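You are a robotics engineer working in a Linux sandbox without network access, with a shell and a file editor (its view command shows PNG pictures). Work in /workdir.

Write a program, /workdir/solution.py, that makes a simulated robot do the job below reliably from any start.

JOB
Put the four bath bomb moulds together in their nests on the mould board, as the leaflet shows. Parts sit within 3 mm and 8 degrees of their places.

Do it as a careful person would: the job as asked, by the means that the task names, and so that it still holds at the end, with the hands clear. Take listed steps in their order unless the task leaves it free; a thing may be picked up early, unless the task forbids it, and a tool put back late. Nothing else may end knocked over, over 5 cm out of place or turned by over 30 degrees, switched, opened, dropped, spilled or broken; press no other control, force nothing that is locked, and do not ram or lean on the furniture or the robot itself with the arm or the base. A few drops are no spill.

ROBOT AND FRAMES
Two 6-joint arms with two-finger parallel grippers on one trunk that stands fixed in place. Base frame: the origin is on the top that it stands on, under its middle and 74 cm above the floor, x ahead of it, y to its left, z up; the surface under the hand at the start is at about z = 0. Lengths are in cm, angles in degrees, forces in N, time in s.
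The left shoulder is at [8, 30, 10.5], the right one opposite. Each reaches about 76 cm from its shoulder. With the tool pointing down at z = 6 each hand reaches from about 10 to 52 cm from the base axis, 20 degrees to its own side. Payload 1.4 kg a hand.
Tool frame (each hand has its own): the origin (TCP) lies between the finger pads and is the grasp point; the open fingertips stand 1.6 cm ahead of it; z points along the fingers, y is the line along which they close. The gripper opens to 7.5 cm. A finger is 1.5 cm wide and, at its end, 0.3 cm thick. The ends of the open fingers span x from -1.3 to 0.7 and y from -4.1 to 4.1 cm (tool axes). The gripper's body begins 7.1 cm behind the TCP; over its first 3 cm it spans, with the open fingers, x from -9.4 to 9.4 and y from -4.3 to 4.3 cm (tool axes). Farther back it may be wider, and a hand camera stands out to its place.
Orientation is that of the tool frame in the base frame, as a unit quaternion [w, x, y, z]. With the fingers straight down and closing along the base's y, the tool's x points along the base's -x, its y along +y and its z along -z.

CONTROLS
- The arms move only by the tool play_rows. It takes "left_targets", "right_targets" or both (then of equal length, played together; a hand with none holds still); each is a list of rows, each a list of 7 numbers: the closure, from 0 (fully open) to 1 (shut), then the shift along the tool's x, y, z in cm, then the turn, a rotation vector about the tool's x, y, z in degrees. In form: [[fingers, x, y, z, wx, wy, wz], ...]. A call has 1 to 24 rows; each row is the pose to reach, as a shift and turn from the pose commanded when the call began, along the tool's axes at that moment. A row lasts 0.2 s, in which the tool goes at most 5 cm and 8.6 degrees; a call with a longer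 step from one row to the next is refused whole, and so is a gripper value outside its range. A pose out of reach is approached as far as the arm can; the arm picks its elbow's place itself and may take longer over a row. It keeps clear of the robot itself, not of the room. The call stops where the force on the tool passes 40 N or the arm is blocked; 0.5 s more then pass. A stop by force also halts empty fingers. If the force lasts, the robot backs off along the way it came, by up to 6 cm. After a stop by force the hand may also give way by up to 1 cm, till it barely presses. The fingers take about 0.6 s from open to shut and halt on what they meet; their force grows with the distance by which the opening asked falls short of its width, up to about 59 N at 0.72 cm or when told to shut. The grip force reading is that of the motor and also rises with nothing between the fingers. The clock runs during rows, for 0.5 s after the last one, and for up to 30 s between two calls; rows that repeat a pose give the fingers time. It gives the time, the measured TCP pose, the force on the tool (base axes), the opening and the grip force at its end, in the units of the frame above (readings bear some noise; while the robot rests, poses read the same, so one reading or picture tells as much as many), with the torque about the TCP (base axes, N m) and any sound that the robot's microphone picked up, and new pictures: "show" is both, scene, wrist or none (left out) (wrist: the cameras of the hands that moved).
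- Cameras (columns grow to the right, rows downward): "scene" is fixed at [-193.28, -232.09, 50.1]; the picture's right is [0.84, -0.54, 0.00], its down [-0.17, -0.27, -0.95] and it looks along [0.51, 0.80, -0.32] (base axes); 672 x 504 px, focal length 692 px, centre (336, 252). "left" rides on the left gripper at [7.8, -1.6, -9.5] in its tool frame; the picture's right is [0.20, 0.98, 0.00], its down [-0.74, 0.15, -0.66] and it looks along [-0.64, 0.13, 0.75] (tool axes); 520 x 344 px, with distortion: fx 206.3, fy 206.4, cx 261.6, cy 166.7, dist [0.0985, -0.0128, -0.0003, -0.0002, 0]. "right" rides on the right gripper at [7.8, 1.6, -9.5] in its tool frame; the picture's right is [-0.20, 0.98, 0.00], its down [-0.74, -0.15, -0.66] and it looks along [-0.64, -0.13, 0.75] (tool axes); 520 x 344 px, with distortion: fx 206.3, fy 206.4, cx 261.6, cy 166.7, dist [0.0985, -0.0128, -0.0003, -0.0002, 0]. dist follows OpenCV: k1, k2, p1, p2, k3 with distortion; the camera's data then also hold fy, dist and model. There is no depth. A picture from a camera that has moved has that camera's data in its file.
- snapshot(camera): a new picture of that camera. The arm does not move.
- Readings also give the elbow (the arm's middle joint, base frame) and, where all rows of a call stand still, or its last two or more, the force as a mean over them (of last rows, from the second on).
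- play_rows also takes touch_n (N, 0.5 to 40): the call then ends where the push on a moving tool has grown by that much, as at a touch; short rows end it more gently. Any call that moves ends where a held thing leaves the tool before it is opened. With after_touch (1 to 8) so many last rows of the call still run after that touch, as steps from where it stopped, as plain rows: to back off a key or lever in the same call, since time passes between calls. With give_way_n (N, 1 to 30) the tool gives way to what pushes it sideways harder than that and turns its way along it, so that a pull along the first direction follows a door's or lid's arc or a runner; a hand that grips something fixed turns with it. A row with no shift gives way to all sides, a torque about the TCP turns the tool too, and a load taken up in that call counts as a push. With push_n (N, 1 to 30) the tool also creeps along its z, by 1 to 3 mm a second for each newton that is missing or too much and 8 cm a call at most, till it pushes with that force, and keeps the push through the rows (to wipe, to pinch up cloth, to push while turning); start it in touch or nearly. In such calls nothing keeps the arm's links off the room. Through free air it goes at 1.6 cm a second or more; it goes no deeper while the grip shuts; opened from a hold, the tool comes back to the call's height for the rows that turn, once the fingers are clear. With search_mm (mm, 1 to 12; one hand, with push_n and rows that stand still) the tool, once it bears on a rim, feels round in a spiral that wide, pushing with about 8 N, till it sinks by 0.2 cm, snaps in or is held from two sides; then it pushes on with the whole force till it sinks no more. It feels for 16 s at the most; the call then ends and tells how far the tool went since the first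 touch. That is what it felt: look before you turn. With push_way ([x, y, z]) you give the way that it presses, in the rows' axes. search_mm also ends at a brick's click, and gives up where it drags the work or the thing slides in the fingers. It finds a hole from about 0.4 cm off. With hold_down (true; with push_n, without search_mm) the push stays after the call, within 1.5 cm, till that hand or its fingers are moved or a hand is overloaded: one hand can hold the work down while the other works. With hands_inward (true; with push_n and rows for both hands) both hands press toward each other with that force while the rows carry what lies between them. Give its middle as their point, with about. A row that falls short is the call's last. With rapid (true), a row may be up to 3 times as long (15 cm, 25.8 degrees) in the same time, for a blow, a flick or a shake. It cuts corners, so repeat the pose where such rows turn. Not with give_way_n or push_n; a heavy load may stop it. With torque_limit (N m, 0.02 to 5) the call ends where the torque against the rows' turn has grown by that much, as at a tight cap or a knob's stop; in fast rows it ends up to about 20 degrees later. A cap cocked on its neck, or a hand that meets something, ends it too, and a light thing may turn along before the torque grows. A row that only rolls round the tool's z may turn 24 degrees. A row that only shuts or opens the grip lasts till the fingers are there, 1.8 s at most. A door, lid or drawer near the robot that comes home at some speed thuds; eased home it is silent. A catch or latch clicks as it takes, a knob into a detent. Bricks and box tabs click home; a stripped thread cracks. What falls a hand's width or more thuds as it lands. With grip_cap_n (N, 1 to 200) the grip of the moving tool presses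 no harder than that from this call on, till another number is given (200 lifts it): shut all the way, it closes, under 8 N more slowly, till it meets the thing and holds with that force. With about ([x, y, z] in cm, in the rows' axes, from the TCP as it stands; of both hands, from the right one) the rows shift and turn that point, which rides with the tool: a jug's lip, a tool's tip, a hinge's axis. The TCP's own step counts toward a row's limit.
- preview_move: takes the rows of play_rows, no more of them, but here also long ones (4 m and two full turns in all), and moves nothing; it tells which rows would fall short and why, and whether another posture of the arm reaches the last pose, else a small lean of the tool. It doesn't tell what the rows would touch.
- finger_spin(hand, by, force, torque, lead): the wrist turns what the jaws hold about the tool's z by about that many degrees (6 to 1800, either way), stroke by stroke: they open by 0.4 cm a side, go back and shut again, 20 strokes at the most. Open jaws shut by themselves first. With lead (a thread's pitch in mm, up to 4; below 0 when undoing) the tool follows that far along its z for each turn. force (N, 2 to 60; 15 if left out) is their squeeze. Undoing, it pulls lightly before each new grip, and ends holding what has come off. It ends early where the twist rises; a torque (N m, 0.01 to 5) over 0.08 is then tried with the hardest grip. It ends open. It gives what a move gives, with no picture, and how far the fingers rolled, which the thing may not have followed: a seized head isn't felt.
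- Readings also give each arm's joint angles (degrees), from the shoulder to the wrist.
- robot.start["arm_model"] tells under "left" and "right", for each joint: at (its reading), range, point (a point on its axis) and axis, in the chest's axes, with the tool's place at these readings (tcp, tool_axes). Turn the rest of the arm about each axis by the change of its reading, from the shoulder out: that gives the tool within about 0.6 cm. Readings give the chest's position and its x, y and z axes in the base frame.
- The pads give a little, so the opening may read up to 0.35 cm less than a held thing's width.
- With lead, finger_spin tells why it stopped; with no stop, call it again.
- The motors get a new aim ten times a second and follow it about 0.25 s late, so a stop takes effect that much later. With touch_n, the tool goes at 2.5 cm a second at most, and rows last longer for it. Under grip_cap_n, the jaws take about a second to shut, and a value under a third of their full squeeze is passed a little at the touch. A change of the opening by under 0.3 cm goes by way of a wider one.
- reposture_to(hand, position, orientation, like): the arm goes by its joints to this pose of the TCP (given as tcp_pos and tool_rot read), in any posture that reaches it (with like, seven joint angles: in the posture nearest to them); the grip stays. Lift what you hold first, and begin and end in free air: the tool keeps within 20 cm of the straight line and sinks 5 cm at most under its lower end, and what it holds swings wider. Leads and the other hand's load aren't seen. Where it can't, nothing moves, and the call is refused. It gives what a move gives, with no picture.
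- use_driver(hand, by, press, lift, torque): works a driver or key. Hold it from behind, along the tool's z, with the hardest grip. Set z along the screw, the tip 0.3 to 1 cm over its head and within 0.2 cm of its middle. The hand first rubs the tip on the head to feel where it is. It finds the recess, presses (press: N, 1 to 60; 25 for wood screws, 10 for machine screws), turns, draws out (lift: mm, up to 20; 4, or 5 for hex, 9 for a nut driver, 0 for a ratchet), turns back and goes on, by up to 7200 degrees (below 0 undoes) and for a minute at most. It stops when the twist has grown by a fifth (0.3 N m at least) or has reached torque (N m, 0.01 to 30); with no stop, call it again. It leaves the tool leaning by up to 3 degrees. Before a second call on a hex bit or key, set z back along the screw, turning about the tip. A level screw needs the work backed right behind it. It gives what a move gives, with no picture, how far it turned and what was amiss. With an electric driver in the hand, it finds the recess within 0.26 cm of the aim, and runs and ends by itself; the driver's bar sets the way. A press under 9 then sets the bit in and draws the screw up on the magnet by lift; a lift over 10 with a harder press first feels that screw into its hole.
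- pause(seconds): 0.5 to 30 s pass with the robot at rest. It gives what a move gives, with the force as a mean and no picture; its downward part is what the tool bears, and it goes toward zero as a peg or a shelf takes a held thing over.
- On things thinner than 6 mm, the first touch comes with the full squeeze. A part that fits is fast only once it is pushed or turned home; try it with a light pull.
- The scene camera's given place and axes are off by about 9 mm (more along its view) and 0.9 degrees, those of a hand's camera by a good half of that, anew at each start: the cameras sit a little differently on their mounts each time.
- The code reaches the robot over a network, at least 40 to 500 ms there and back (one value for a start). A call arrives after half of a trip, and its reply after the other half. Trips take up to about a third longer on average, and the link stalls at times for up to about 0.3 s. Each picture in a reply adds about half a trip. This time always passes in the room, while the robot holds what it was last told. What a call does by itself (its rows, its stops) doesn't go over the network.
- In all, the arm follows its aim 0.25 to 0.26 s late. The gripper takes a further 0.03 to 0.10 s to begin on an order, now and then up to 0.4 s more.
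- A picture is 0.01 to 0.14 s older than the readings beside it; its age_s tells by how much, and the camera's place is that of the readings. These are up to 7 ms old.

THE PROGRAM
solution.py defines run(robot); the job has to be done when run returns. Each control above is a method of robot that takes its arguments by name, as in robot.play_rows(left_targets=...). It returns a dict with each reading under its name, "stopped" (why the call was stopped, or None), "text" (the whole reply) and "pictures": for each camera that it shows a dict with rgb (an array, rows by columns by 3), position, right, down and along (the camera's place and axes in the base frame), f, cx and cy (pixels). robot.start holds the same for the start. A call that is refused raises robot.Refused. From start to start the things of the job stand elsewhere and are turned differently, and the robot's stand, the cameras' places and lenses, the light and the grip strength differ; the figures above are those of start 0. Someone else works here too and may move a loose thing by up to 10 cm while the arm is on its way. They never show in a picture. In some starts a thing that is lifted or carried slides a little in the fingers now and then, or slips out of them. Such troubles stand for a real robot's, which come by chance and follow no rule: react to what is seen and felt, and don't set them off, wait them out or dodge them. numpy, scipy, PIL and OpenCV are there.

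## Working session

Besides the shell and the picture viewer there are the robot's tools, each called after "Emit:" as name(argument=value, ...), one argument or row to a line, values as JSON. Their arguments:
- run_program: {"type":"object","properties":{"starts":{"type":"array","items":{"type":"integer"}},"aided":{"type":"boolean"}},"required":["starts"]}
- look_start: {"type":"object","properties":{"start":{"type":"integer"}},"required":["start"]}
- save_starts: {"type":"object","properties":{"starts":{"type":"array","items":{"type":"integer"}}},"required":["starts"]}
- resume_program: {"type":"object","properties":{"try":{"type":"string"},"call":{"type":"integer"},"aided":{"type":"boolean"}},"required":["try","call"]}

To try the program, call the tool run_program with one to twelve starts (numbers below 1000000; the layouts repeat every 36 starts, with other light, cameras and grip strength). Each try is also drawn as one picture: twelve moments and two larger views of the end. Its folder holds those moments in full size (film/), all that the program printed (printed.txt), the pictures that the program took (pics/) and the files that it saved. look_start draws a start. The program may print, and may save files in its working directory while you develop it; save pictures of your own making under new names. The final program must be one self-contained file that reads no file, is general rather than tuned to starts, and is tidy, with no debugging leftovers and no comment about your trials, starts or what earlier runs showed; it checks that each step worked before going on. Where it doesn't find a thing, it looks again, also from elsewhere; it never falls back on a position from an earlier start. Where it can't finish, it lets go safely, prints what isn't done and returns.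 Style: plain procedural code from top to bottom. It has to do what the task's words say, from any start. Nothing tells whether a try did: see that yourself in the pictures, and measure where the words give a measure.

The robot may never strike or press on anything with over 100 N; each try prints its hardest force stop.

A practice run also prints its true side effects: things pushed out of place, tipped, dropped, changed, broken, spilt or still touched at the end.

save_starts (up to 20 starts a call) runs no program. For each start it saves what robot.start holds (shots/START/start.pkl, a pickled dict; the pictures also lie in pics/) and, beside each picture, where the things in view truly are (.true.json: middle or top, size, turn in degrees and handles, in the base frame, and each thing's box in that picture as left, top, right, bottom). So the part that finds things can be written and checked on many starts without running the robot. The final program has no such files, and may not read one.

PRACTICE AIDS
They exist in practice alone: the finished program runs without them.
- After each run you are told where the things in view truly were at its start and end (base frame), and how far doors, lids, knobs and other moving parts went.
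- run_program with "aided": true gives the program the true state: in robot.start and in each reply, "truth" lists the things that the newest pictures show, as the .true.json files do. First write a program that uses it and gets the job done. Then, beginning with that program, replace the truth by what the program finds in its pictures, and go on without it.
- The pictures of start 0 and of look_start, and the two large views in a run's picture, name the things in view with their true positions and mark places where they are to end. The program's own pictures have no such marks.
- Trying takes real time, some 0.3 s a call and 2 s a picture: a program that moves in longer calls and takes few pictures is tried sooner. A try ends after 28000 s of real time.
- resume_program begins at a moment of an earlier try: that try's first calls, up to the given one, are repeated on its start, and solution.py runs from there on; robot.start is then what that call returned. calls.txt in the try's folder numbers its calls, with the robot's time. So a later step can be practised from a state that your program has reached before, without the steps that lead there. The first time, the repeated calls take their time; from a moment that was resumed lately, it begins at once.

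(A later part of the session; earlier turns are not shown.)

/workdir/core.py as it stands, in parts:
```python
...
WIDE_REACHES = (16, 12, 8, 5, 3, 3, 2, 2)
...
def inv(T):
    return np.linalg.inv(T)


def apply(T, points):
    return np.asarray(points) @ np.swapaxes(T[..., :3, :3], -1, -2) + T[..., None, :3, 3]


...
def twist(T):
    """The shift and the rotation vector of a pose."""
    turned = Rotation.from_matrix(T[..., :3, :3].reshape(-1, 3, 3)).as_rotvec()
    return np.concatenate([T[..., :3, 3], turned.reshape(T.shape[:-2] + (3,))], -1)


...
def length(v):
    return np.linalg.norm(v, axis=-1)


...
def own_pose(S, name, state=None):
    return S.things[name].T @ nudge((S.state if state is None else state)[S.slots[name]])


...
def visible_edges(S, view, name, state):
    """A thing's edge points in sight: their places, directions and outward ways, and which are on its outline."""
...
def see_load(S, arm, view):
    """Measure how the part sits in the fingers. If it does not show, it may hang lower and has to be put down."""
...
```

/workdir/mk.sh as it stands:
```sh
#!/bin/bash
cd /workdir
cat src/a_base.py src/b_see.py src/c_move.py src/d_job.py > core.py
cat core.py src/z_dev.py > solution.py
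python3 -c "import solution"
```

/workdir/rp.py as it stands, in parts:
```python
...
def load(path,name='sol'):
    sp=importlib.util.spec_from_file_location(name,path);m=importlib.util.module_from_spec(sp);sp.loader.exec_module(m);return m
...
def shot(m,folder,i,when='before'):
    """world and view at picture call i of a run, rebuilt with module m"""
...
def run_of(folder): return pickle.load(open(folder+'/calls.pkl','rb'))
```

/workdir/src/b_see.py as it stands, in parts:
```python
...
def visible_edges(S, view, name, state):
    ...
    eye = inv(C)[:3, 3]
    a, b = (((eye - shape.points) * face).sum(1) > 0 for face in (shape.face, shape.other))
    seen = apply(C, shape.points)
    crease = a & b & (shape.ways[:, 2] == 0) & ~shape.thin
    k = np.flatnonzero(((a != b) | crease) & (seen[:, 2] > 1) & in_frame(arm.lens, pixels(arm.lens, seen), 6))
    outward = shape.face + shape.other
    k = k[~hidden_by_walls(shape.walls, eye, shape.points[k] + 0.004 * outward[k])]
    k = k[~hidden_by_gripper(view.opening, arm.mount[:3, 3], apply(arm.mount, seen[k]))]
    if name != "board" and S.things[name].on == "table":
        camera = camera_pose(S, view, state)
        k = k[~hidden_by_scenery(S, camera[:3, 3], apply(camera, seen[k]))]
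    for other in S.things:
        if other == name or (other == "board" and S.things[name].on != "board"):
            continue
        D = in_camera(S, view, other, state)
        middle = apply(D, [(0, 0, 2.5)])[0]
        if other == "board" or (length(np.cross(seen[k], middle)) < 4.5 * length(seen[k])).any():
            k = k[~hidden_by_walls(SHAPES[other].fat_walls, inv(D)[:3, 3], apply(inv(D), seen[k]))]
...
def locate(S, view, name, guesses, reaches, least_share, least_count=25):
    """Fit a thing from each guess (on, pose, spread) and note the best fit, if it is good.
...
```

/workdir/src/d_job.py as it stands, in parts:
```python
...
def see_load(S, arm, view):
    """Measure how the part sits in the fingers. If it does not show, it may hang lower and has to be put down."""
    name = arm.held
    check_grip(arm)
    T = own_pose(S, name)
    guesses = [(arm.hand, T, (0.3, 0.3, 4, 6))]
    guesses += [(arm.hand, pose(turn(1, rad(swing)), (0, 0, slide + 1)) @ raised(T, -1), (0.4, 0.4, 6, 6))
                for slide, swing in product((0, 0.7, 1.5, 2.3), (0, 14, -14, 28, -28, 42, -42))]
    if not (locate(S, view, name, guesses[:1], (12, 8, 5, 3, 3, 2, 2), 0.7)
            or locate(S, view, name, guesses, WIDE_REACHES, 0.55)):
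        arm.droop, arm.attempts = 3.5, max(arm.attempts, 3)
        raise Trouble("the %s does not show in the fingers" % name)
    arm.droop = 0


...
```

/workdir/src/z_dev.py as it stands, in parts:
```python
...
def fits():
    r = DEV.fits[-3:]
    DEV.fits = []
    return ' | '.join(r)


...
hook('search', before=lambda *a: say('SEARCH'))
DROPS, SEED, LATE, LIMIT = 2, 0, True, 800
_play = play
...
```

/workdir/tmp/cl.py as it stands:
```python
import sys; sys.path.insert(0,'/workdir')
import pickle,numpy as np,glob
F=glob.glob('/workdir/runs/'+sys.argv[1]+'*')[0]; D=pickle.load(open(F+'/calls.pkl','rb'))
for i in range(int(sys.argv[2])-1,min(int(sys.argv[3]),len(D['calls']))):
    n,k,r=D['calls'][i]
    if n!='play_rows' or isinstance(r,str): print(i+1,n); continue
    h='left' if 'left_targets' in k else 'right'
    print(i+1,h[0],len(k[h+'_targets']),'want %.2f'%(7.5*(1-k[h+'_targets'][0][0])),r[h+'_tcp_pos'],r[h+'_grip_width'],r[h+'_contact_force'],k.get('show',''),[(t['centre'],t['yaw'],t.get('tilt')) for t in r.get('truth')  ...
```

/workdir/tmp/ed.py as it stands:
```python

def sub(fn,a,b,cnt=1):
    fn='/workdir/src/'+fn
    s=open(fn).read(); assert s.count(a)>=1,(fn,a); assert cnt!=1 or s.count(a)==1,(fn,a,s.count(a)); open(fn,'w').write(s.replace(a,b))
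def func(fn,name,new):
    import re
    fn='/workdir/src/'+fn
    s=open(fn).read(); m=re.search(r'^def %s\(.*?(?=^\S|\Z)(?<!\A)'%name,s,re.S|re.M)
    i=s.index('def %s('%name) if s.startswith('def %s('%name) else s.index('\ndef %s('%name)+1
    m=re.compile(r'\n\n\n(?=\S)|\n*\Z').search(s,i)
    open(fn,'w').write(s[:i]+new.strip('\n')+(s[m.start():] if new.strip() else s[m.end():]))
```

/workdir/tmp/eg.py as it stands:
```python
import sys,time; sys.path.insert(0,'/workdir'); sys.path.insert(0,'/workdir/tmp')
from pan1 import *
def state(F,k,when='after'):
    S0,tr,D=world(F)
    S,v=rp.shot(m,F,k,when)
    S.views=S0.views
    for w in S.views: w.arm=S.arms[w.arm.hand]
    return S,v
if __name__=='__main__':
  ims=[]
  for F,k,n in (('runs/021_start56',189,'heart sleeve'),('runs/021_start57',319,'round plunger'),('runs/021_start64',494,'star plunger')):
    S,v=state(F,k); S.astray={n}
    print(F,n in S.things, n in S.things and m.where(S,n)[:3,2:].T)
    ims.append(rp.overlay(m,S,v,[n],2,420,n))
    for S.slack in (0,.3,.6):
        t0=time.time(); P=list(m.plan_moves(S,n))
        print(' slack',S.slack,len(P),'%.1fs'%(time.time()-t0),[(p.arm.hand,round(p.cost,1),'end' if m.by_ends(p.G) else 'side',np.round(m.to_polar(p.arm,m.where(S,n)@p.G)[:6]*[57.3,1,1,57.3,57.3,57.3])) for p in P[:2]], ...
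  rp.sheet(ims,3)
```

View /workdir/tmp/m.png

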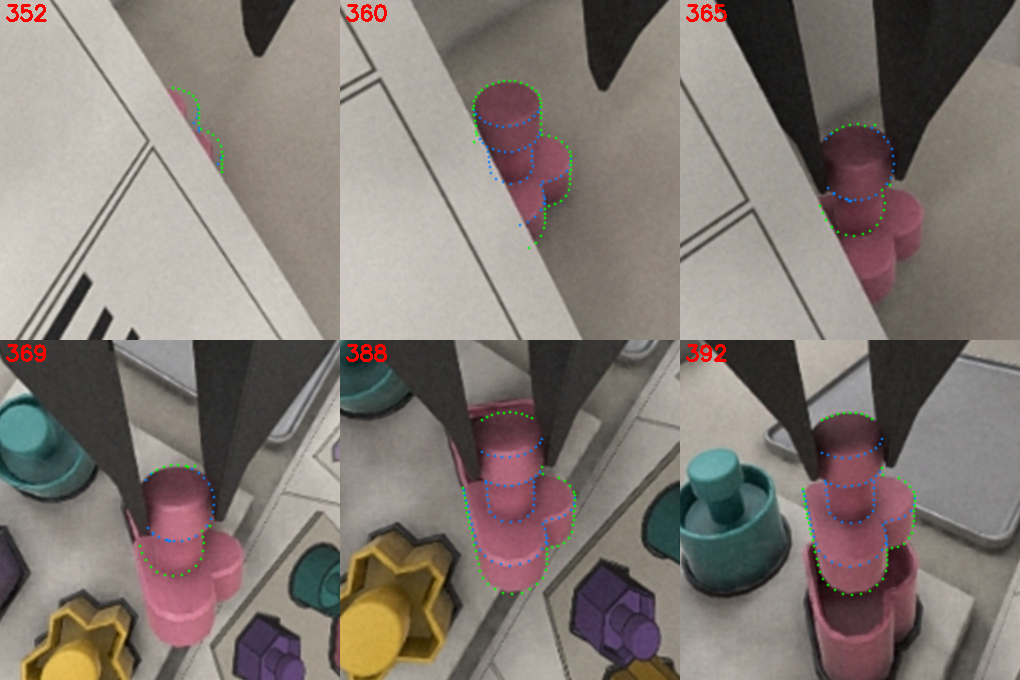

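```bash
cd /workdir/tmp; export OMP_NUM_THREADS=1 OPENBLAS_NUM_THREADS=1; cat > ld2.py <<'EOF'
from eg import *
F='/workdir/runs/028_start94'; n='heart plunger'
for k,w in ((365,'before'),(365,'after'),(369,'after'),(392,'after')):
    S,v=rp.shot(m,F,k,w); T=m.own_pose(S,n); e=m.visible_edges(S,v,n,S.state)
    print(k,w,T[:3,3],T[:3,2],len(e.points),np.histogram(e.points[:,2],[0,.5,1.9,3.8,4.2,6])[0], 'knob',m.apply(T,[(0,0,4.8)]))
S,v=rp.shot(m,F,365)
f=m.fit_edges
def g(S,view,names,reaches,start=None):
    r=f(S,view,names,reaches,start); T=m.own_pose(S,n,r.state); print('  ',r.fits[n],round(r.surprise),T[:3,3],T[:3,2]); return r
m.fit_edges=g
m.see_load(S,v.arm,v)
EOF
python3 ld2.py; ls ../shots | head -50 | tr '\n' ' '
```

```text
365 before [0.89 0.18 5.6 ] [-0.24 -0.01 -0.97] 133 [32 54 10 12 25] knob [[-0.25  0.14  0.94]]
365 after [-2.57 -0.06  4.91] [ 0.53  0.06 -0.84] 51 [ 0 17  0  4 30] knob [[-0.02  0.22  0.86]]
369 after [-2.59 -0.07  4.89] [ 0.54  0.06 -0.84] 52 [ 0 18  0  4 30] knob [[-0.02  0.22  0.85]]
392 after [0.71 0.08 5.83] [-0.23  0.   -0.97] 128 [32 54 10 11 21] knob [[-0.41  0.1   1.17]]
   (130, 0.6153846153846154) 0 [0.82 0.15 5.7 ] [-0.25 -0.01 -0.97]
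   (129, 0.6046511627906976) 0 [0.82 0.15 5.7 ] [-0.25 -0.01 -0.97]
   (129, 0.5891472868217055) 0 [0.82 0.16 5.71] [-0.25 -0.01 -0.97]
   (128, 0.59375) 14 [0.84 0.17 5.7 ] [-0.25 -0.01 -0.97]
   (114, 0.38596491228070173) 9 [-0.27 -0.61  5.9 ] [-0.    0.16 -0.99]
   (146, 0.2671232876712329) 10 [2.32 0.45 4.58] [-0.44 -0.03 -0.9 ]
   (104, 0.3557692307692308) 11 [-0.99 -0.37  6.01] [ 0.13  0.1  -0.99]
   (130, 0.2) 6 [3.58 0.89 3.4 ] [-0.81 -0.15 -0.57]
   (56, 0.6964285714285714) 2 [-2.57 -0.06  4.91] [ 0.53  0.06 -0.84]
   (129, 0.5891472868217055) 2 [0.81 0.15 5.74] [-0.25 -0.01 -0.97]
   (129, 0.5581395348837209) 12 [0.87 0.18 5.72] [-0.27 -0.02 -0.96]
   (114, 0.4649122807017544) 9 [-0.4  -0.62  6.16] [-0.03  0.15 -0.99]
   (138, 0.34057971014492755) 23 [1.68 0.49 5.16] [-0.36 -0.06 -0.93]
   (108, 0.42592592592592593) 10 [-1.   -0.48  6.22] [ 0.09  0.12 -0.99]
   (128, 0.125) 7 [3.31 0.45 3.71] [-0.79 -0.08 -0.6 ]
   (67, 0.5970149253731343) 6 [-2.51 -0.    4.88] [ 0.53  0.04 -0.85]
   (128, 0.53125) 9 [0.69 0.08 5.96] [-0.28 -0.01 -0.96]
   (129, 0.5813953488372093) 18 [0.8  0.16 5.8 ] [-0.27 -0.02 -0.96]
   (136, 0.375) 9 [ 0.06 -0.27  7.06] [-0.26  0.   -0.97]
   (151, 0.12582781456953643) 3 [2.82 0.25 6.34] [-0.55 -0.02 -0.84]
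   (112, 0.4107142857142857) 17 [-0.81 -0.53  6.29] [ 0.05  0.13 -0.99]
   (157, 0.15286624203821655) 3 [4.3  0.34 5.22] [-0.81 -0.03 -0.59]
   (73, 0.4520547945205479) 12 [-2.55  0.04  5.37] [ 0.48  0.03 -0.88]
   (132, 0.5227272727272727) 23 [0.68 0.06 5.99] [-0.28 -0.01 -0.96]
   (148, 0.17567567567567569) 2 [1.86 0.3  7.27] [-0.41 -0.04 -0.91]
   (127, 0.3858267716535433) 4 [-0.44 -0.5   7.78] [-0.05  0.08 -1.  ]
   (151, 0.152317880794702) 6 [ 2.62 -0.07  6.77] [-0.5   0.05 -0.87]
   (124, 0.3709677419354839) 9 [-0.67 -0.55  7.71] [ 0.21  0.14 -0.97]
   (160, 0.18125) 5 [4.45 0.24 5.73] [-0.82 -0.03 -0.57]
   (80, 0.3125) 5 [-2.19 -0.46  7.08] [ 0.51  0.06 -0.86]
   (51, 0.5294117647058824) 1 [0.91 0.1  5.58] [-0.24  0.02 -0.97]
0 1 10 11 12 13 14 15 16 17 18 19 2 20 21 22 23 24 25 26 27 28 29 3 30 31 32 33 34 35 4 5 6 7 8 9 
```

```bash
cd /workdir/tmp; export OMP_NUM_THREADS=1 OPENBLAS_NUM_THREADS=1; cat > p65.py <<'EOF'
from ed import *
sub('b_see.py','''    if name != "board" and S.things[name].on == "table":
        camera''','''    if name != "board" and S.things[name].on != "board":
        camera''')
sub('d_job.py','''    T = own_pose(S, name)
    guesses = [(arm.hand, T, (0.3, 0.3, 4, 6))]''','''    T, count = own_pose(S, name), max(0.65 * len(visible_edges(S, view, name, S.state).points), 25)
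    guesses = [(arm.hand, T, (0.3, 0.3, 4, 6))]''')
sub('d_job.py','''guesses[:1], (12, 8, 5, 3, 3, 2, 2), 0.7)
            or locate(S, view, name, guesses, WIDE_REACHES, 0.55)):''','''guesses[:1], (12, 8, 5, 3, 3, 2, 2), 0.7, count)
            or locate(S, view, name, guesses, WIDE_REACHES, 0.55, count)):''')
EOF
python3 p65.py; cd ..; ./mk.sh; cd tmp; python3 ld2.py | tail -3; python3 - <<'EOF'
import json,glob
for f in glob.glob('/workdir/shots/1/**/*.true.json',recursive=True):
    d=json.load(open(f)); d=d if isinstance(d,list) else list(d.values())[0]
    print(f,[(t['centre'],t.get('yaw')) for t in d if isinstance(t,dict) and 'leaflet' in t['name']])
EOF
cat > ld3.py <<'EOF'
# see_load on all recorded load pictures: must succeed and agree with the recorded result
from eg import *
import glob
bad=n_all=0
for F in sorted(glob.glob('/workdir/runs/02[68]_*')):
    D=rp.run_of(F)
    for k,sh in sorted(D['shots'].items()):
        name=sh['before']['arms'][sh['hand']]['held']
        if name and sh['by'] in ('pick','put_away'):
            S,v=rp.shot(m,F,k); S2,_=rp.shot(m,F,k,'after'); n_all+=1
            try: m.see_load(S,v.arm,v); d=m.length(m.twist(m.inv(m.own_pose(S2,name))@m.own_pose(S,name))*[1,1,1,3,3,3])
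            except m.Trouble: d=99
            if d>.15: print(F[-11:],k,name,round(d,2))
print(n_all)
EOF
python3 ld3.py
```

```text
392 after [0.71 0.08 5.83] [-0.23  0.   -0.97] 128 [32 54 10 11 21] knob [[-0.41  0.1   1.17]]
   (95, 0.8526315789473684) 0 [0.82 0.15 5.7 ] [-0.24 -0.01 -0.97]
   (94, 0.7872340425531915) 0 [0.83 0.16 5.7 ] [-0.25 -0.01 -0.97]
026_start66 406 heart plunger 0.3
026_start70 236 heart sleeve 2.19
026_start70 239 heart sleeve 2.27
026_start70 242 heart sleeve 2.36
026_start70 245 heart sleeve 2.21
028_start94 365 heart plunger 4.26
217Traceback (most recent call last):
  File "<stdin>", line 4, in <module>
TypeError: 'float' object is not iterable
```

```bash
cd /workdir; export OMP_NUM_THREADS=1 OPENBLAS_NUM_THREADS=1; python3 - <<'EOF'
import json,glob,pickle
for f in glob.glob('shots/1/**/*.true.json',recursive=True):
    s=json.dumps(json.load(open(f))); i=s.find('leaflet'); print(f, s[i:i+120] if i>0 else None)
for F in glob.glob('runs/0*_start1')+glob.glob('runs/0*_start37'):
    try: D=pickle.load(open(F+'/calls.pkl','rb'))
    except Exception: continue
    print(F,[(i,t['centre'],t['yaw']) for i,(n,k,r) in enumerate(D['calls']) if not isinstance(r,str) for t in r.get('truth') or [] if 'leaflet' in t['name']][:1])
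EOF
python3 tmp/cl.py 028_start109 1 21 | cut -c1-70 | awk 'NR%2==1'
```

```text
shots/1/pics/000_scene.true.json None
shots/1/pics/000_right.true.json None
shots/1/pics/000_left.true.json None
runs/014_start1 [(20, [53.1, -31.0, 13.3], -91.0)]
runs/018_start37 [(31, [53.1, -31.0, 13.3], -91.0)]
1 l 7 want 7.50 [28.09, 29.84, 18.99] 7.51 [2.3, -0.8, 0.7]  []
3 l 13 want 7.50 [18.71, 47.96, 19.06] 7.51 [0.7, -0.9, 0.4]  []
5 reposture_to
7 l 5 want 7.50 [21.54, 45.53, 18.88] 7.51 [-0.1, -1.1, -0.9]  []
9 l 8 want 7.50 [27.23, 35.73, 19.01] 7.51 [-0.7, -0.1, -1.2]  []
11 l 8 want 7.50 [27.28, 24.34, 19.03] 7.51 [0.5, -0.2, -0.1]  []
13 l 8 want 7.50 [21.67, 14.47, 19.02] 7.51 [0.9, -1.0, -0.5]  []
15 l 7 want 7.50 [13.62, 9.35, 19.08] 7.51 [0.5, 1.1, -0.9]  []
17 l 15 want 7.50 [27.81, 27.04, 19.03] 7.51 [0.4, -0.5, 0.6]  []
19 r 5 want 7.50 [21.54, -45.54, 18.98] 7.51 [0.6, -1.7, 1.4]  []
21 r 8 want 7.50 [27.23, -35.79, 18.99] 7.51 [0.5, -0.3, 0.1]  []
```

```bash
cd /workdir/tmp; cat > p66.py <<'EOF'
from ed import *
sub('z_dev.py',"DROPS, SEED, LATE, LIMIT = 2, 0, True, 800","DROPS, SEED, LATE, LIMIT = 2, 0, False, 800")
EOF
python3 p66.py; cd ..; ./mk.sh
```

```text
(no output)
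```

Emit:
run_program(
  starts=[108,112,113,114,115,118,119,120,121,123,124,126],
  aided=true,
)

```text
start 108: the program ran to its end; ended at 800 s after 345 calls; force stops 0; side effects: none; picture: runs/029_start108/film.png
truly, at the start (base frame, cm): mould board middle [33.4, -19.0, 0.9], turned -90.0 degrees; heart mould base middle [18.3, -6.9, 0.7], turned 63.0 degrees; heart mould sleeve middle [25.4, -59.1, 2.2], turned -20.0 degrees; heart mould plunger middle [37.8, -45.1, 3.1], turned -53.0 degrees; star mould base middle [12.2, -46.6, 0.7], turned -138.0 degrees; star mould sleeve middle [51.2, 14.7, 2.2], turned 46.0 degrees; star mould plunger middle [32.6, -3.7, 3.1], turned 159.0 degrees; round mould cup middle [35.4, 6.5, 2.6], turned 95.0 degrees; round mould plunger middle [29.4, -39.4, 3.1], turned -54.0 degrees; hexagon mould cup middle [50.8, -48.3, 2.2], turned 156.0 degrees; hexagon mould plunger middle [11.1, -2.5, 2.7], turned -82.0 degrees; blue hose plug middle [37.2, 31.5, 4.5], turned -90.0 degrees; red hose plug middle [37.2, 26.0, 4.5], turned -90.0 degrees; blue air hose middle [27.6, 35.5, 1.5]; blue hose plug middle [37.2, 39.5, 4.5], turned -90.0 degrees; red air hose middle [24.1, 35.0, 1.1]
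truly, at the end (base frame, cm): mould board middle [33.4, -19.0, 0.9], turned -90.0 degrees; heart mould base middle [37.6, -14.8, 1.9], turned -88.0 degrees; heart mould sleeve middle [37.6, -14.7, 3.4], turned -90.0 degrees; heart mould plunger middle [37.6, -14.7, 5.3], turned -89.0 degrees; star mould sleeve middle [37.7, -23.3, 3.4], turned -18.0 degrees; star mould plunger middle [37.6, -23.5, 5.3], turned 126.0 degrees; round mould cup middle [29.4, -14.7, 3.4], turned 98.0 degrees; round mould plunger middle [29.5, -14.8, 5.3], turned 7.0 degrees; hexagon mould cup middle [29.5, -23.4, 3.4], turned -150.0 degrees; hexagon mould plunger middle [29.5, -23.4, 5.3], turned -150.0 degrees; yellow air hose middle [26.4, 52.5, 1.4]; red air hose middle [24.1, 35.0, 1.1]; yellow hose plug middle [37.2, 48.5, 4.5], turned -90.0 degrees; blue air hose middle [27.6, 35.5, 1.5]; red hose plug middle [37.2, 44.0, 4.5], turned -90.0 degrees; plunger pan middle [32.4, -42.5, 0.6], turned -90.0 degrees
round cup: practice drop
All four moulds are put together.

done 10 calls 345 real 1215 cpu 95

start 112: the program ran to its end; ended at 835 s after 441 calls; force stops 0; side effects: none; picture: runs/029_start112/film.png
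truly, at the start (base frame, cm): mould board middle [33.4, 16.0, 0.9], turned -90.0 degrees; heart mould base middle [15.8, 48.4, 0.7], turned -45.0 degrees; heart mould sleeve middle [22.0, -25.7, 2.2], turned 48.0 degrees; heart mould plunger middle [36.5, -5.5, 3.1], turned 87.0 degrees; star mould sleeve middle [29.4, 34.3, 2.6], turned 125.0 degrees; star mould plunger middle [30.0, 45.3, 3.1], turned -137.0 degrees; round mould cup middle [50.4, 47.3, 2.2], turned -125.0 degrees; round mould plunger middle [49.7, -19.8, 2.7], turned -57.0 degrees; hexagon mould cup middle [52.7, -11.6, 2.2], turned 86.0 degrees; hexagon mould plunger middle [18.4, 20.7, 2.7], turned -111.0 degrees; sleeve pan middle [32.4, 39.5, 0.6], turned -90.0 degrees; mould leaflet middle [52.9, 16.0, 13.3], turned -90.0 degrees; plunger pan middle [31.7, -6.9, 0.6], turned -93.0 degrees; red hose plug middle [37.2, 61.0, 4.5], turned -90.0 degrees; blue hose plug middle [37.2, 66.5, 4.5], turned -90.0 degrees; blue air hose middle [27.6, 70.5, 1.5]
truly, at the end (base frame, cm): mould board middle [33.4, 16.0, 0.9], turned -90.0 degrees; heart mould sleeve middle [37.5, 20.4, 3.4], turned -90.0 degrees; heart mould plunger middle [37.5, 20.4, 5.3], turned -90.0 degrees; star mould sleeve middle [37.5, 11.6, 3.4], turned 126.0 degrees; star mould plunger middle [37.5, 11.6, 5.3], turned 126.0 degrees; round mould cup middle [29.4, 20.3, 3.4], turned -154.0 degrees; round mould plunger middle [29.4, 20.3, 5.3], turned 9.0 degrees; hexagon mould cup middle [29.4, 11.8, 3.4], turned 30.0 degrees; hexagon mould plunger middle [29.4, 11.9, 5.3], turned -149.0 degrees; sleeve pan middle [32.4, 39.5, 0.6], turned -90.0 degrees; red hose plug middle [37.2, 61.0, 4.5], turned -90.0 degrees; blue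 hose plug middle [37.2, 66.5, 4.5], turned -90.0 degrees; red air hose middle [24.1, 70.0, 1.1]; blue air hose middle [27.6, 70.5, 1.5]; blue hose plug middle [37.2, 74.5, 4.5], turned -90.0 degrees; red hose plug middle [37.2, 79.0, 4.5], turned -90.0 degrees
heart base: practice drop
hexagon cup: practice drop
All four moulds are put together.

done 10 calls 441 real 1307 cpu 99

start 113: the program ran to its end; ended at 882 s after 443 calls; force stops 0; side effects: none; picture: runs/029_start113/film.png
truly, at the start (base frame, cm): mould board middle [29.3, -8.8, 0.9], turned -85.0 degrees; heart mould base middle [31.4, 31.5, 0.7], turned 99.0 degrees; heart mould sleeve middle [37.6, -40.0, 2.6], turned -80.0 degrees; heart mould plunger middle [50.0, -39.0, 2.7], turned 112.0 degrees; star mould base middle [16.3, -25.7, 0.7], turned -61.0 degrees; star mould sleeve middle [21.8, 29.0, 2.2], turned -173.0 degrees; star mould plunger middle [29.2, 6.8, 3.1], turned 82.0 degrees; round mould cup middle [36.7, 7.7, 2.6], turned -164.0 degrees; round mould plunger middle [26.6, -49.0, 2.7], turned 71.0 degrees; hexagon mould cup middle [35.4, -50.1, 2.2], turned 115.0 degrees; hexagon mould plunger middle [10.5, 9.5, 2.7], turned 63.0 degrees; sleeve pan middle [32.4, 14.5, 0.6], turned -90.0 degrees; red hose plug middle [37.2, 36.0, 4.5], turned -90.0 degrees; blue hose plug middle [37.2, 41.5, 4.5], turned -90.0 degrees; blue air hose middle [27.6, 45.5, 1.5]; blue hose plug middle [37.2, 49.5, 4.5], turned -90.0 degrees
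truly, at the end (base frame, cm): mould board middle [29.3, -8.8, 0.9], turned -85.0 degrees; heart mould sleeve middle [33.0, -4.1, 3.4], turned -85.0 degrees; heart mould plunger middle [33.1, -4.1, 5.3], turned -85.0 degrees; star mould sleeve middle [33.9, -12.9, 3.4], turned -158.0 degrees; star mould plunger middle [33.7, -12.7, 5.3], turned 58.0 degrees; round mould cup middle [24.8, -4.9, 3.4], turned -157.0 degrees; round mould plunger middle [24.9, -4.9, 5.3], turned 168.0 degrees; hexagon mould cup middle [25.6, -13.5, 3.4], turned 155.0 degrees; hexagon mould plunger middle [25.6, -13.5, 5.3], turned 35.0 degrees; red air hose middle [24.1, 45.0, 1.1]; blue air hose middle [27.6, 45.5, 1.5]; red hose plug middle [37.2, 54.0, 4.5], turned -90.0 degrees; yellow air hose middle [26.4, 62.5, 1.4]; yellow hose plug middle [37.2, 58.5, 4.5], turned -90.0 degrees; yellow hose plug middle [37.2, 66.5, 4.5], turned -90.0 degrees; plunger pan middle [32.4, -32.5, 0.6], turned -90.0 degrees
hexagon plunger: practice drop
heart plunger: practice drop
All four moulds are put together.

done 10 calls 443 real 1392 cpu 112

start 114: the program ran to its end; ended at 1005 s after 513 calls; force stops 0; side effects: none; picture: runs/029_start114/film.png
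truly, at the start (base frame, cm): mould board middle [33.4, 1.0, 0.9], turned -90.0 degrees; heart mould base middle [16.7, 33.8, 0.7], turned -111.0 degrees; heart mould sleeve middle [9.8, -14.1, 2.2], turned -60.0 degrees; heart mould plunger middle [16.6, -4.0, 2.7], turned -8.0 degrees; star mould base middle [37.9, -29.4, 1.1], turned 126.0 degrees; star mould sleeve middle [10.2, 16.9, 2.2], turned 162.0 degrees; star mould plunger middle [38.1, 17.6, 3.1], turned -110.0 degrees; round mould cup middle [27.2, 18.2, 2.6], turned 7.0 degrees; round mould plunger middle [54.0, -26.2, 2.7], turned 92.0 degrees; hexagon mould cup middle [20.8, -39.4, 2.2], turned 7.0 degrees; hexagon mould plunger middle [18.7, 8.2, 2.7], turned -3.0 degrees; sleeve pan middle [32.4, 24.5, 0.6], turned -90.0 degrees; plunger pan middle [32.4, -22.5, 0.6], turned -90.0 degrees; red hose plug middle [37.2, 46.0, 4.5], turned -90.0 degrees; blue hose plug middle [37.2, 51.5, 4.5], turned -90.0 degrees; blue air hose middle [27.6, 55.5, 1.5]
truly, at the end (base frame, cm): mould board middle [33.4, 1.0, 0.9], turned -90.0 degrees; heart mould base middle [37.7, 5.2, 1.9], turned -90.0 degrees; heart mould sleeve middle [37.6, 5.2, 3.4], turned -89.0 degrees; heart mould plunger middle [37.6, 5.2, 5.3], turned -90.0 degrees; star mould sleeve middle [37.8, -3.5, 3.4], turned -162.0 degrees; star mould plunger middle [37.8, -3.6, 5.3], turned -162.0 degrees; round mould cup middle [29.5, 5.3, 3.4], turned -21.0 degrees; round mould plunger middle [29.5, 5.3, 5.3], turned 154.0 degrees; hexagon mould cup middle [29.4, -3.3, 3.4], turned 151.0 degrees; hexagon mould plunger middle [29.4, -3.3, 5.3], turned -28.0 degrees; red air hose middle [24.1, 55.0, 1.1]; blue air hose middle [27.6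, 55.5, 1.5]; blue hose plug middle [37.2, 51.5, 4.5], turned -90.0 degrees; blue hose plug middle [37.2, 59.5, 4.5], turned -90.0 degrees; sleeve pan middle [33.2, 24.1, 0.6], turned -90.0 degrees; bath bomb press middle [47.1, 68.0, 14.4], turned -90.0 degrees
heart sleeve: practice drop
heart sleeve: the left arm stopped: stopped in row 7 (left hand): the held thing left the tool; the commanded pose is now the measured one
star plunger: practice drop
All four moulds are put together.
[126] MOVED star mould plunger [38.1, 17.6, 3.1] -110.0 -> [38.8, 17.6, 3.1] -110.0 0
[219] STOPPED stopped in row 7 (left hand): the held thing left the tool; the commanded pose is now the measured one
[269] MOVED star mould plunger [38.7, 17.7, 3.1] -110.0 -> [39.5, 17.3, 3.1] -109.0 0
[269] MOVED
done 10 calls 513 real 1511 cpu 148

start 115: the program ran to its end; ended at 841 s after 376 calls; force stops 0; side effects: none; picture: runs/029_start115/film.png
truly, at the start (base frame, cm): mould board middle [32.9, 1.9, 0.9], turned -93.0 degrees; heart mould sleeve middle [11.2, -12.2, 2.2], turned -143.0 degrees; heart mould plunger middle [37.9, -15.6, 3.1], turned -140.0 degrees; star mould base middle [30.7, -16.9, 1.1], turned 170.0 degrees; star mould sleeve middle [26.0, 39.2, 2.2], turned 4.0 degrees; round mould cup middle [38.0, 31.3, 2.6], turned -90.0 degrees; round mould plunger middle [13.1, 0.7, 2.7], turned -175.0 degrees; hexagon mould cup middle [21.8, -39.6, 2.2], turned -113.0 degrees; red air hose middle [24.1, 55.0, 1.1]; blue air hose middle [27.6, 55.5, 1.5]; blue hose plug middle [37.2, 51.5, 4.5], turned -90.0 degrees; red hose plug middle [37.2, 46.0, 4.5], turned -90.0 degrees; plunger pan middle [32.4, -22.5, 0.6], turned -90.0 degrees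; yellow hose plug middle [37.2, 68.5, 4.5], turned -90.0 degrees; yellow air hose middle [26.4, 72.5, 1.4]; divider pan middle [33.4, -24.0, -11.3], turned -90.0 degrees
truly, at the end (base frame, cm): mould board middle [32.9, 2.0, 0.9], turned -93.0 degrees; heart mould base middle [37.2, 6.1, 1.9], turned -92.0 degrees; heart mould sleeve middle [37.2, 6.1, 3.4], turned -92.0 degrees; heart mould plunger middle [37.2, 6.1, 5.3], turned -91.0 degrees; star mould sleeve middle [37.1, -2.5, 3.4], turned -92.0 degrees; star mould plunger middle [36.8, -2.6, 5.3], turned 124.0 degrees; round mould cup middle [29.1, 6.5, 3.4], turned -12.0 degrees; round mould plunger middle [29.1, 6.5, 5.3], turned -149.0 degrees; hexagon mould cup middle [28.6, -2.1, 3.4], turned 27.0 degrees; hexagon mould plunger middle [28.6, -2.1, 5.3], turned 87.0 degrees; red air hose middle [24.1, 55.0, 1.1]; yellow air hose middle [26.4, 72.5, 1.4]; sleeve pan middle [32.4, 24.5, 0.6], turned -90.0 degrees; plunger pan middle [32.4, -22.5, 0.6], turned -90.0 degrees; bath bomb press middle [47.1, 68.0, 14.4], turned -90.0 degrees; divider pan middle [33.4, -24.0, -11.3], turned -90.0 degrees
round cup: practice drop
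All four moulds are put together.

done 10 calls 376 real 1320 cpu 94

start 118: the program ran to its end; ended at 639 s after 345 calls; force stops 0; side effects: none; picture: runs/029_start118/film.png
truly, at the start (base frame, cm): mould board middle [33.4, -29.0, 0.9], turned -90.0 degrees; heart mould base middle [16.1, 1.4, 0.7], turned -4.0 degrees; heart mould sleeve middle [49.8, -56.7, 2.2], turned 121.0 degrees; heart mould plunger middle [32.6, -46.6, 3.1], turned -86.0 degrees; star mould base middle [9.0, -51.3, 0.7], turned -33.0 degrees; star mould sleeve middle [18.9, -7.0, 2.2], turned 71.0 degrees; star mould plunger middle [57.5, -2.4, 2.7], turned -124.0 degrees; round mould cup middle [27.2, 11.2, 2.2], turned -1.0 degrees; round mould plunger middle [34.6, -59.5, 3.1], turned 0.0 degrees; hexagon mould cup middle [16.8, -42.7, 2.2], turned -83.0 degrees; hexagon mould plunger middle [10.0, -18.3, 2.7], turned -102.0 degrees; blue hose plug middle [37.2, 29.5, 4.5], turned -90.0 degrees; red hose plug middle [37.2, 34.0, 4.5], turned -90.0 degrees; blue air hose middle [27.6, 25.5, 1.5]; blue hose plug middle [37.2, 21.5, 4.5], turned -90.0 degrees; yellow hose plug middle [37.2, 38.5, 4.5], turned -90.0 degrees
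truly, at the end (base frame, cm): mould board middle [33.4, -29.0, 0.9], turned -90.0 degrees; heart mould sleeve middle [37.5, -24.7, 3.4], turned -90.0 degrees; heart mould plunger middle [37.5, -24.6, 5.3], turned -90.0 degrees; star mould base middle [37.6, -33.1, 1.9], turned 54.0 degrees; star mould sleeve middle [37.7, -33.1, 3.4], turned -18.0 degrees; star mould plunger middle [37.9, -33.3, 5.3], turned -90.0 degrees; round mould cup middle [29.4, -24.7, 3.4], turned 27.0 degrees; round mould plunger middle [29.4, -24.7, 5.3], turned 59.0 degrees; hexagon mould cup middle [29.4, -33.3, 3.4], turned 30.0 degrees; hexagon mould plunger middle [29.3, -33.3, 5.3], turned -150.0 degrees; yellow air hose middle [26.4, 42.5, 1.4]; plunger pan middle [32.4, -52.5, 0.6], turned -90.0 degrees; black hose plug middle [37.2, 51.5, 4.5], turned -90.0 degrees; black hose plug middle [37.2, 60.5, 4.5], turned -90.0 degrees; red air hose middle [24.1, 25.0, 1.1]; blue air hose middle [27.6, 25.5, 1.5]
All four moulds are put together.

done 10 calls 345 real 1083 cpu 82

start 119: the program ran to its end; ended at 1097 s after 591 calls; force stops 0; side effects: none; picture: runs/029_start119/film.png
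truly, at the start (base frame, cm): mould board middle [32.6, -0.9, 0.9], turned -90.0 degrees; heart mould base middle [27.2, 41.5, 0.7], turned -156.0 degrees; heart mould sleeve middle [15.1, -16.3, 2.2], turned 1.0 degrees; heart mould plunger middle [35.9, -23.2, 3.1], turned -25.0 degrees; star mould sleeve middle [47.4, 28.2, 2.2], turned -176.0 degrees; star mould plunger middle [15.0, 12.6, 2.7], turned 60.0 degrees; round mould plunger middle [13.5, -0.5, 2.7], turned -113.0 degrees; hexagon mould plunger middle [27.0, 21.6, 3.1], turned -66.0 degrees; sleeve pan middle [32.4, 24.5, 0.6], turned -90.0 degrees; plunger pan middle [32.4, -22.5, 0.6], turned -90.0 degrees; red hose plug middle [37.2, 46.0, 4.5], turned -90.0 degrees; blue hose plug middle [37.2, 51.5, 4.5], turned -90.0 degrees; blue air hose middle [27.6, 55.5, 1.5]; blue hose plug middle [37.2, 59.5, 4.5], turned -90.0 degrees; mould leaflet middle [52.9, 1.0, 13.3], turned -90.0 degrees; red air hose middle [24.1, 55.0, 1.1]
truly, at the end (base frame, cm): mould board middle [32.7, -0.9, 0.9], turned -90.0 degrees; heart mould base middle [36.9, 3.4, 1.9], turned -90.0 degrees; heart mould sleeve middle [36.8, 3.4, 3.4], turned -90.0 degrees; heart mould plunger middle [36.8, 3.4, 5.3], turned -90.0 degrees; star mould sleeve middle [37.0, -5.3, 3.4], turned -162.0 degrees; round mould cup middle [28.6, 3.5, 3.4], turned 95.0 degrees; round mould plunger middle [28.6, 3.5, 5.3], turned -83.0 degrees; hexagon mould cup middle [28.6, -5.2, 3.4], turned 149.0 degrees; hexagon mould plunger middle [28.6, -5.2, 5.3], turned -151.0 degrees; red air hose middle [24.1, 55.0, 1.1]; blue air hose middle [27.6, 55.5, 1.5]; blue hose plug middle [37.2, 59.5, 4.5], turned -90.0 degrees; red hose plug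 middle [37.2, 64.0, 4.5], turned -90.0 degrees; yellow hose plug middle [37.2, 68.5, 4.5], turned -90.0 degrees; yellow air hose middle [26.4, 72.5, 1.4]; sleeve pan middle [32.4, 24.5, 0.6], turned -90.0 degrees
star base: practice drop
star base: the star base does not go in
star base: the star base does not go in
star base: the star base does not go in
All four moulds are put together.

done 10 calls 591 real 1587 cpu 96

start 120: the program ran to its end; ended at 888 s after 436 calls; force stops 0; side effects: none; picture: runs/029_start120/film.png
truly, at the start (base frame, cm): mould board middle [33.4, 1.0, 0.9], turned -90.0 degrees; heart mould base middle [25.9, 22.5, 1.1], turned -101.0 degrees; heart mould sleeve middle [48.6, -33.3, 2.2], turned -88.0 degrees; heart mould plunger middle [36.7, -14.9, 3.1], turned 52.0 degrees; star mould base middle [28.3, -23.8, 1.1], turned 137.0 degrees; star mould sleeve middle [28.8, 40.8, 2.2], turned 140.0 degrees; star mould plunger middle [17.0, -2.2, 2.7], turned 154.0 degrees; round mould cup middle [17.2, 31.1, 2.2], turned 35.0 degrees; hexagon mould cup middle [11.9, -13.8, 2.2], turned -68.0 degrees; hexagon mould plunger middle [14.1, 11.4, 2.7], turned -100.0 degrees; sleeve pan middle [32.4, 24.5, 0.6], turned -90.0 degrees; plunger pan middle [32.4, -22.5, 0.6], turned -90.0 degrees; red hose plug middle [37.2, 46.0, 4.5], turned -90.0 degrees; blue hose plug middle [37.2, 51.5, 4.5], turned -90.0 degrees; blue air hose middle [27.6, 55.5, 1.5]; blue hose plug middle [37.2, 59.5, 4.5], turned -90.0 degrees
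truly, at the end (base frame, cm): mould board middle [33.4, 1.0, 0.9], turned -90.0 degrees; heart mould sleeve middle [37.6, 5.4, 3.4], turned -90.0 degrees; heart mould plunger middle [37.6, 5.4, 5.3], turned -91.0 degrees; star mould sleeve middle [37.7, -3.2, 3.4], turned 54.0 degrees; star mould plunger middle [37.6, -3.4, 5.3], turned 126.0 degrees; round mould cup middle [29.5, 5.3, 3.4], turned -55.0 degrees; round mould plunger middle [29.5, 5.3, 5.3], turned 30.0 degrees; hexagon mould cup middle [29.4, -3.4, 3.4], turned -29.0 degrees; hexagon mould plunger middle [29.4, -3.4, 5.3], turned -149.0 degrees; red air hose middle [24.1, 55.0, 1.1]; blue air hose middle [27.6, 55.5, 1.5]; red hose plug middle [37.2, 46.0, 4.5], turned -90.0 degrees; blue hose plug middle [37.2, 51.5, 4.5], turned -90.0 degrees; blue hose plug middle [37.2, 59.5, 4.5], turned -90.0 degrees; yellow air hose middle [26.4, 72.5, 1.4]; sleeve pan middle [32.4, 24.5, 0.6], turned -90.0 degrees
hexagon plunger: practice drop
round plunger: practice drop
heart plunger: this grasp does not reach the nest of the heart plunger
heart plunger: this grasp does not reach the nest of the heart plunger
heart plunger: this grasp does not reach the nest of the heart plunger
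All four moulds are put together.

done 10 calls 436 real 1322 cpu 102

start 121: the program ran to its end; ended at 748 s after 388 calls; force stops 0; side effects: none; picture: runs/029_start121/film.png
truly, at the start (base frame, cm): mould board middle [33.4, 11.0, 0.9], turned -90.0 degrees; heart mould base middle [15.5, 32.3, 0.7], turned -168.0 degrees; heart mould sleeve middle [14.9, -16.7, 2.2], turned -83.0 degrees; heart mould plunger middle [17.9, 3.6, 2.7], turned -84.0 degrees; star mould base middle [37.1, -13.6, 1.1], turned -161.0 degrees; star mould plunger middle [39.5, 29.9, 3.1], turned 0.0 degrees; round mould cup middle [50.2, 37.4, 2.2], turned -138.0 degrees; round mould plunger middle [30.1, -12.8, 3.1], turned 78.0 degrees; hexagon mould cup middle [53.2, -15.9, 2.2], turned -17.0 degrees; hexagon mould plunger middle [17.1, 13.1, 2.7], turned 134.0 degrees; sleeve pan middle [32.4, 34.5, 0.6], turned -90.0 degrees; plunger pan middle [32.4, -12.5, 0.6], turned -90.0 degrees; mould leaflet middle [52.9, 11.0, 13.3], turned -90.0 degrees; red hose plug middle [37.2, 56.0, 4.5], turned -90.0 degrees; blue hose plug middle [37.2, 61.5, 4.5], turned -90.0 degrees; blue air hose middle [27.6, 65.5, 1.5]
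truly, at the end (base frame, cm): mould board middle [33.4, 11.0, 0.9], turned -90.0 degrees; heart mould sleeve middle [37.6, 15.4, 3.4], turned -91.0 degrees; heart mould plunger middle [37.6, 15.4, 5.3], turned -90.0 degrees; star mould sleeve middle [37.8, 6.8, 3.4], turned -18.0 degrees; star mould plunger middle [37.8, 6.9, 5.3], turned -18.0 degrees; round mould cup middle [29.4, 15.3, 3.4], turned 134.0 degrees; round mould plunger middle [29.5, 15.3, 5.3], turned 107.0 degrees; hexagon mould cup middle [29.3, 6.8, 3.4], turned -30.0 degrees; hexagon mould plunger middle [29.3, 6.8, 5.3], turned 150.0 degrees; red hose plug middle [37.2, 56.0, 4.5], turned -90.0 degrees; red air hose middle [24.1, 65.0, 1.1]; blue air hose middle [27.6, 65.5, 1.5]; sleeve pan middle [32.4, 34.5, 0.6], turned -90.0 degrees; blue hose plug middle [37.2, 61.5, 4.5], turned -90.0 degrees; blue hose plug middle [37.2, 69.5, 4.5], turned -90.0 degrees; red hose plug middle [37.2, 74.0, 4.5], turned -90.0 degrees
round cup: practice drop
All four moulds are put together.

done 10 calls 388 real 1191 cpu 92

start 123: the program ran to its end; ended at 757 s after 392 calls; force stops 0; side effects: none; picture: runs/029_start123/film.png
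truly, at the start (base frame, cm): mould board middle [32.1, -7.3, 0.9], turned -93.0 degrees; heart mould sleeve middle [18.4, -43.4, 2.2], turned -178.0 degrees; heart mould plunger middle [25.1, -28.8, 3.1], turned 80.0 degrees; star mould base middle [27.7, -50.0, 0.7], turned 51.0 degrees; star mould sleeve middle [17.7, -3.2, 2.2], turned 10.0 degrees; star mould plunger middle [49.3, 17.7, 2.7], turned 135.0 degrees; round mould cup middle [16.8, 10.7, 2.2], turned 64.0 degrees; round mould plunger middle [15.8, -25.3, 2.7], turned 162.0 degrees; hexagon mould cup middle [50.4, -40.7, 2.2], turned -27.0 degrees; sleeve pan middle [32.4, 14.5, 0.6], turned -90.0 degrees; red hose plug middle [37.2, 36.0, 4.5], turned -90.0 degrees; blue hose plug middle [37.2, 41.5, 4.5], turned -90.0 degrees; blue air hose middle [27.6, 45.5, 1.5]; blue hose plug middle [37.2, 49.5, 4.5], turned -90.0 degrees; red air hose middle [24.1, 45.0, 1.1]; plunger pan middle [32.4, -32.5, 0.6], turned -90.0 degrees
truly, at the end (base frame, cm): mould board middle [32.1, -7.3, 0.9], turned -93.0 degrees; heart mould base middle [36.5, -3.2, 1.9], turned -91.0 degrees; heart mould sleeve middle [36.5, -3.2, 3.4], turned -91.0 degrees; heart mould plunger middle [36.4, -3.2, 5.3], turned -91.0 degrees; star mould sleeve middle [36.3, -11.7, 3.4], turned -21.0 degrees; star mould plunger middle [36.1, -11.9, 5.3], turned 123.0 degrees; hexagon mould cup middle [27.9, -11.3, 3.4], turned 27.0 degrees; hexagon mould plunger middle [27.8, -11.3, 5.3], turned 87.0 degrees; plunger pan middle [32.4, -32.5, 0.6], turned -90.0 degrees; bath bomb press middle [47.1, 58.0, 14.4], turned -90.0 degrees; sleeve pan middle [32.4, 14.5, 0.6], turned -90.0 degrees
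heart plunger: practice drop
All four moulds are put together.

done 10 calls 392 real 1239 cpu 97

start 124: the program ran to its end; ended at 771 s after 380 calls; force stops 0; side effects: none; picture: runs/029_start124/film.png
truly, at the start (base frame, cm): mould board middle [28.1, -30.0, 0.9], turned -86.0 degrees; heart mould base middle [10.8, 0.7, 0.7], turned 177.0 degrees; heart mould sleeve middle [26.5, -45.6, 2.6], turned 135.0 degrees; heart mould plunger middle [41.3, -67.9, 2.7], turned -48.0 degrees; star mould base middle [14.1, -47.6, 0.7], turned -30.0 degrees; star mould sleeve middle [24.6, 11.0, 2.2], turned 158.0 degrees; star mould plunger middle [18.5, -11.5, 2.7], turned 165.0 degrees; round mould cup middle [48.9, 4.9, 2.2], turned 165.0 degrees; round mould plunger middle [50.9, -55.7, 2.7], turned -95.0 degrees; hexagon mould cup middle [36.7, -55.3, 2.6], turned 21.0 degrees; hexagon mould plunger middle [37.7, -5.4, 3.1], turned 3.0 degrees; blue hose plug middle [37.2, 29.5, 4.5], turned -90.0 degrees; red hose plug middle [37.2, 34.0, 4.5], turned -90.0 degrees; blue air hose middle [27.6, 25.5, 1.5]; blue hose plug middle [37.2, 21.5, 4.5], turned -90.0 degrees; yellow hose plug middle [37.2, 38.5, 4.5], turned -90.0 degrees
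truly, at the end (base frame, cm): mould board middle [28.1, -30.0, 0.9], turned -86.0 degrees; heart mould sleeve middle [32.0, -25.4, 3.4], turned -86.0 degrees; heart mould plunger middle [32.0, -25.3, 5.3], turned -86.0 degrees; star mould sleeve middle [32.6, -33.9, 3.4], turned 59.0 degrees; star mould plunger middle [32.6, -34.1, 5.3], turned 130.0 degrees; round mould cup middle [23.9, -26.0, 3.4], turned 110.0 degrees; round mould plunger middle [23.9, -26.0, 5.3], turned -120.0 degrees; hexagon mould cup middle [24.4, -34.5, 3.4], turned 93.0 degrees; hexagon mould plunger middle [24.4, -34.5, 5.3], turned 33.0 degrees; yellow air hose middle [26.4, 42.5, 1.4]; yellow hose plug middle [37.2, 46.5, 4.5], turned -90.0 degrees; black hose plug middle [37.2, 51.5, 4.5], turned -90.0 degrees; plunger pan middle [32.4, -52.5, 0.6], turned -90.0 degrees; blue hose plug middle [37.2, 29.5, 4.5], turned -90.0 degrees; red air hose middle [24.1, 25.0, 1.1]; blue air hose middle [27.6, 25.5, 1.5]
star sleeve: practice drop
heart plunger: practice drop
All four moulds are put together.

done 10 calls 380 real 1242 cpu 102

start 126: the program ran to its end; ended at 917 s after 439 calls; force stops 0; side effects: none; picture: runs/029_start126/film.png
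truly, at the start (base frame, cm): mould board middle [32.9, -0.6, 0.9], turned -93.0 degrees; heart mould base middle [19.7, 38.8, 0.7], turned 56.0 degrees; heart mould sleeve middle [46.9, -32.4, 2.2], turned 58.0 degrees; heart mould plunger middle [16.9, 1.2, 2.7], turned -141.0 degrees; star mould base middle [26.2, -19.4, 1.1], turned 26.0 degrees; star mould sleeve middle [38.3, 31.0, 2.6], turned 105.0 degrees; star mould plunger middle [15.7, 20.8, 2.7], turned 60.0 degrees; round mould cup middle [49.2, 30.6, 2.2], turned 38.0 degrees; round mould plunger middle [12.9, -13.0, 2.7], turned 104.0 degrees; hexagon mould cup middle [26.8, -38.8, 2.2], turned -90.0 degrees; hexagon mould plunger middle [28.6, 23.6, 3.1], turned -95.0 degrees; sleeve pan middle [32.4, 24.5, 0.6], turned -90.0 degrees; plunger pan middle [32.4, -22.5, 0.6], turned -90.0 degrees; red hose plug middle [37.2, 46.0, 4.5], turned -90.0 degrees; blue hose plug middle [37.2, 51.5, 4.5], turned -90.0 degrees; blue air hose middle [27.6, 55.5, 1.5]
truly, at the end (base frame, cm): mould board middle [32.9, -0.6, 0.9], turned -93.0 degrees; heart mould sleeve middle [37.2, 3.4, 3.4], turned -93.0 degrees; heart mould plunger middle [37.2, 3.4, 5.3], turned -93.0 degrees; star mould sleeve middle [36.9, -5.1, 3.4], turned 51.0 degrees; star mould plunger middle [36.9, -5.3, 5.3], turned 123.0 degrees; round mould cup middle [29.1, 3.8, 3.4], turned -24.0 degrees; round mould plunger middle [29.1, 3.8, 5.3], turned 132.0 degrees; hexagon mould cup middle [28.7, -4.6, 3.4], turned -33.0 degrees; hexagon mould plunger middle [28.7, -4.6, 5.3], turned -153.0 degrees; red air hose middle [24.1, 55.0, 1.1]; blue air hose middle [27.6, 55.5, 1.5]; blue hose plug middle [37.2, 51.5, 4.5], turned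 -90.0 degrees; blue hose plug middle [37.2, 59.5, 4.5], turned -90.0 degrees; sleeve pan middle [32.4, 24.5, 0.6], turned -90.0 degrees; plunger pan middle [32.4, -22.5, 0.6], turned -90.0 degrees; bath bomb press middle [47.1, 68.0, 14.4], turned -90.0 degrees
heart plunger: practice drop
heart plunger: lost sight of the heart plunger
All four moulds are put together.

done 10 calls 439 real 1359 cpu 116
```

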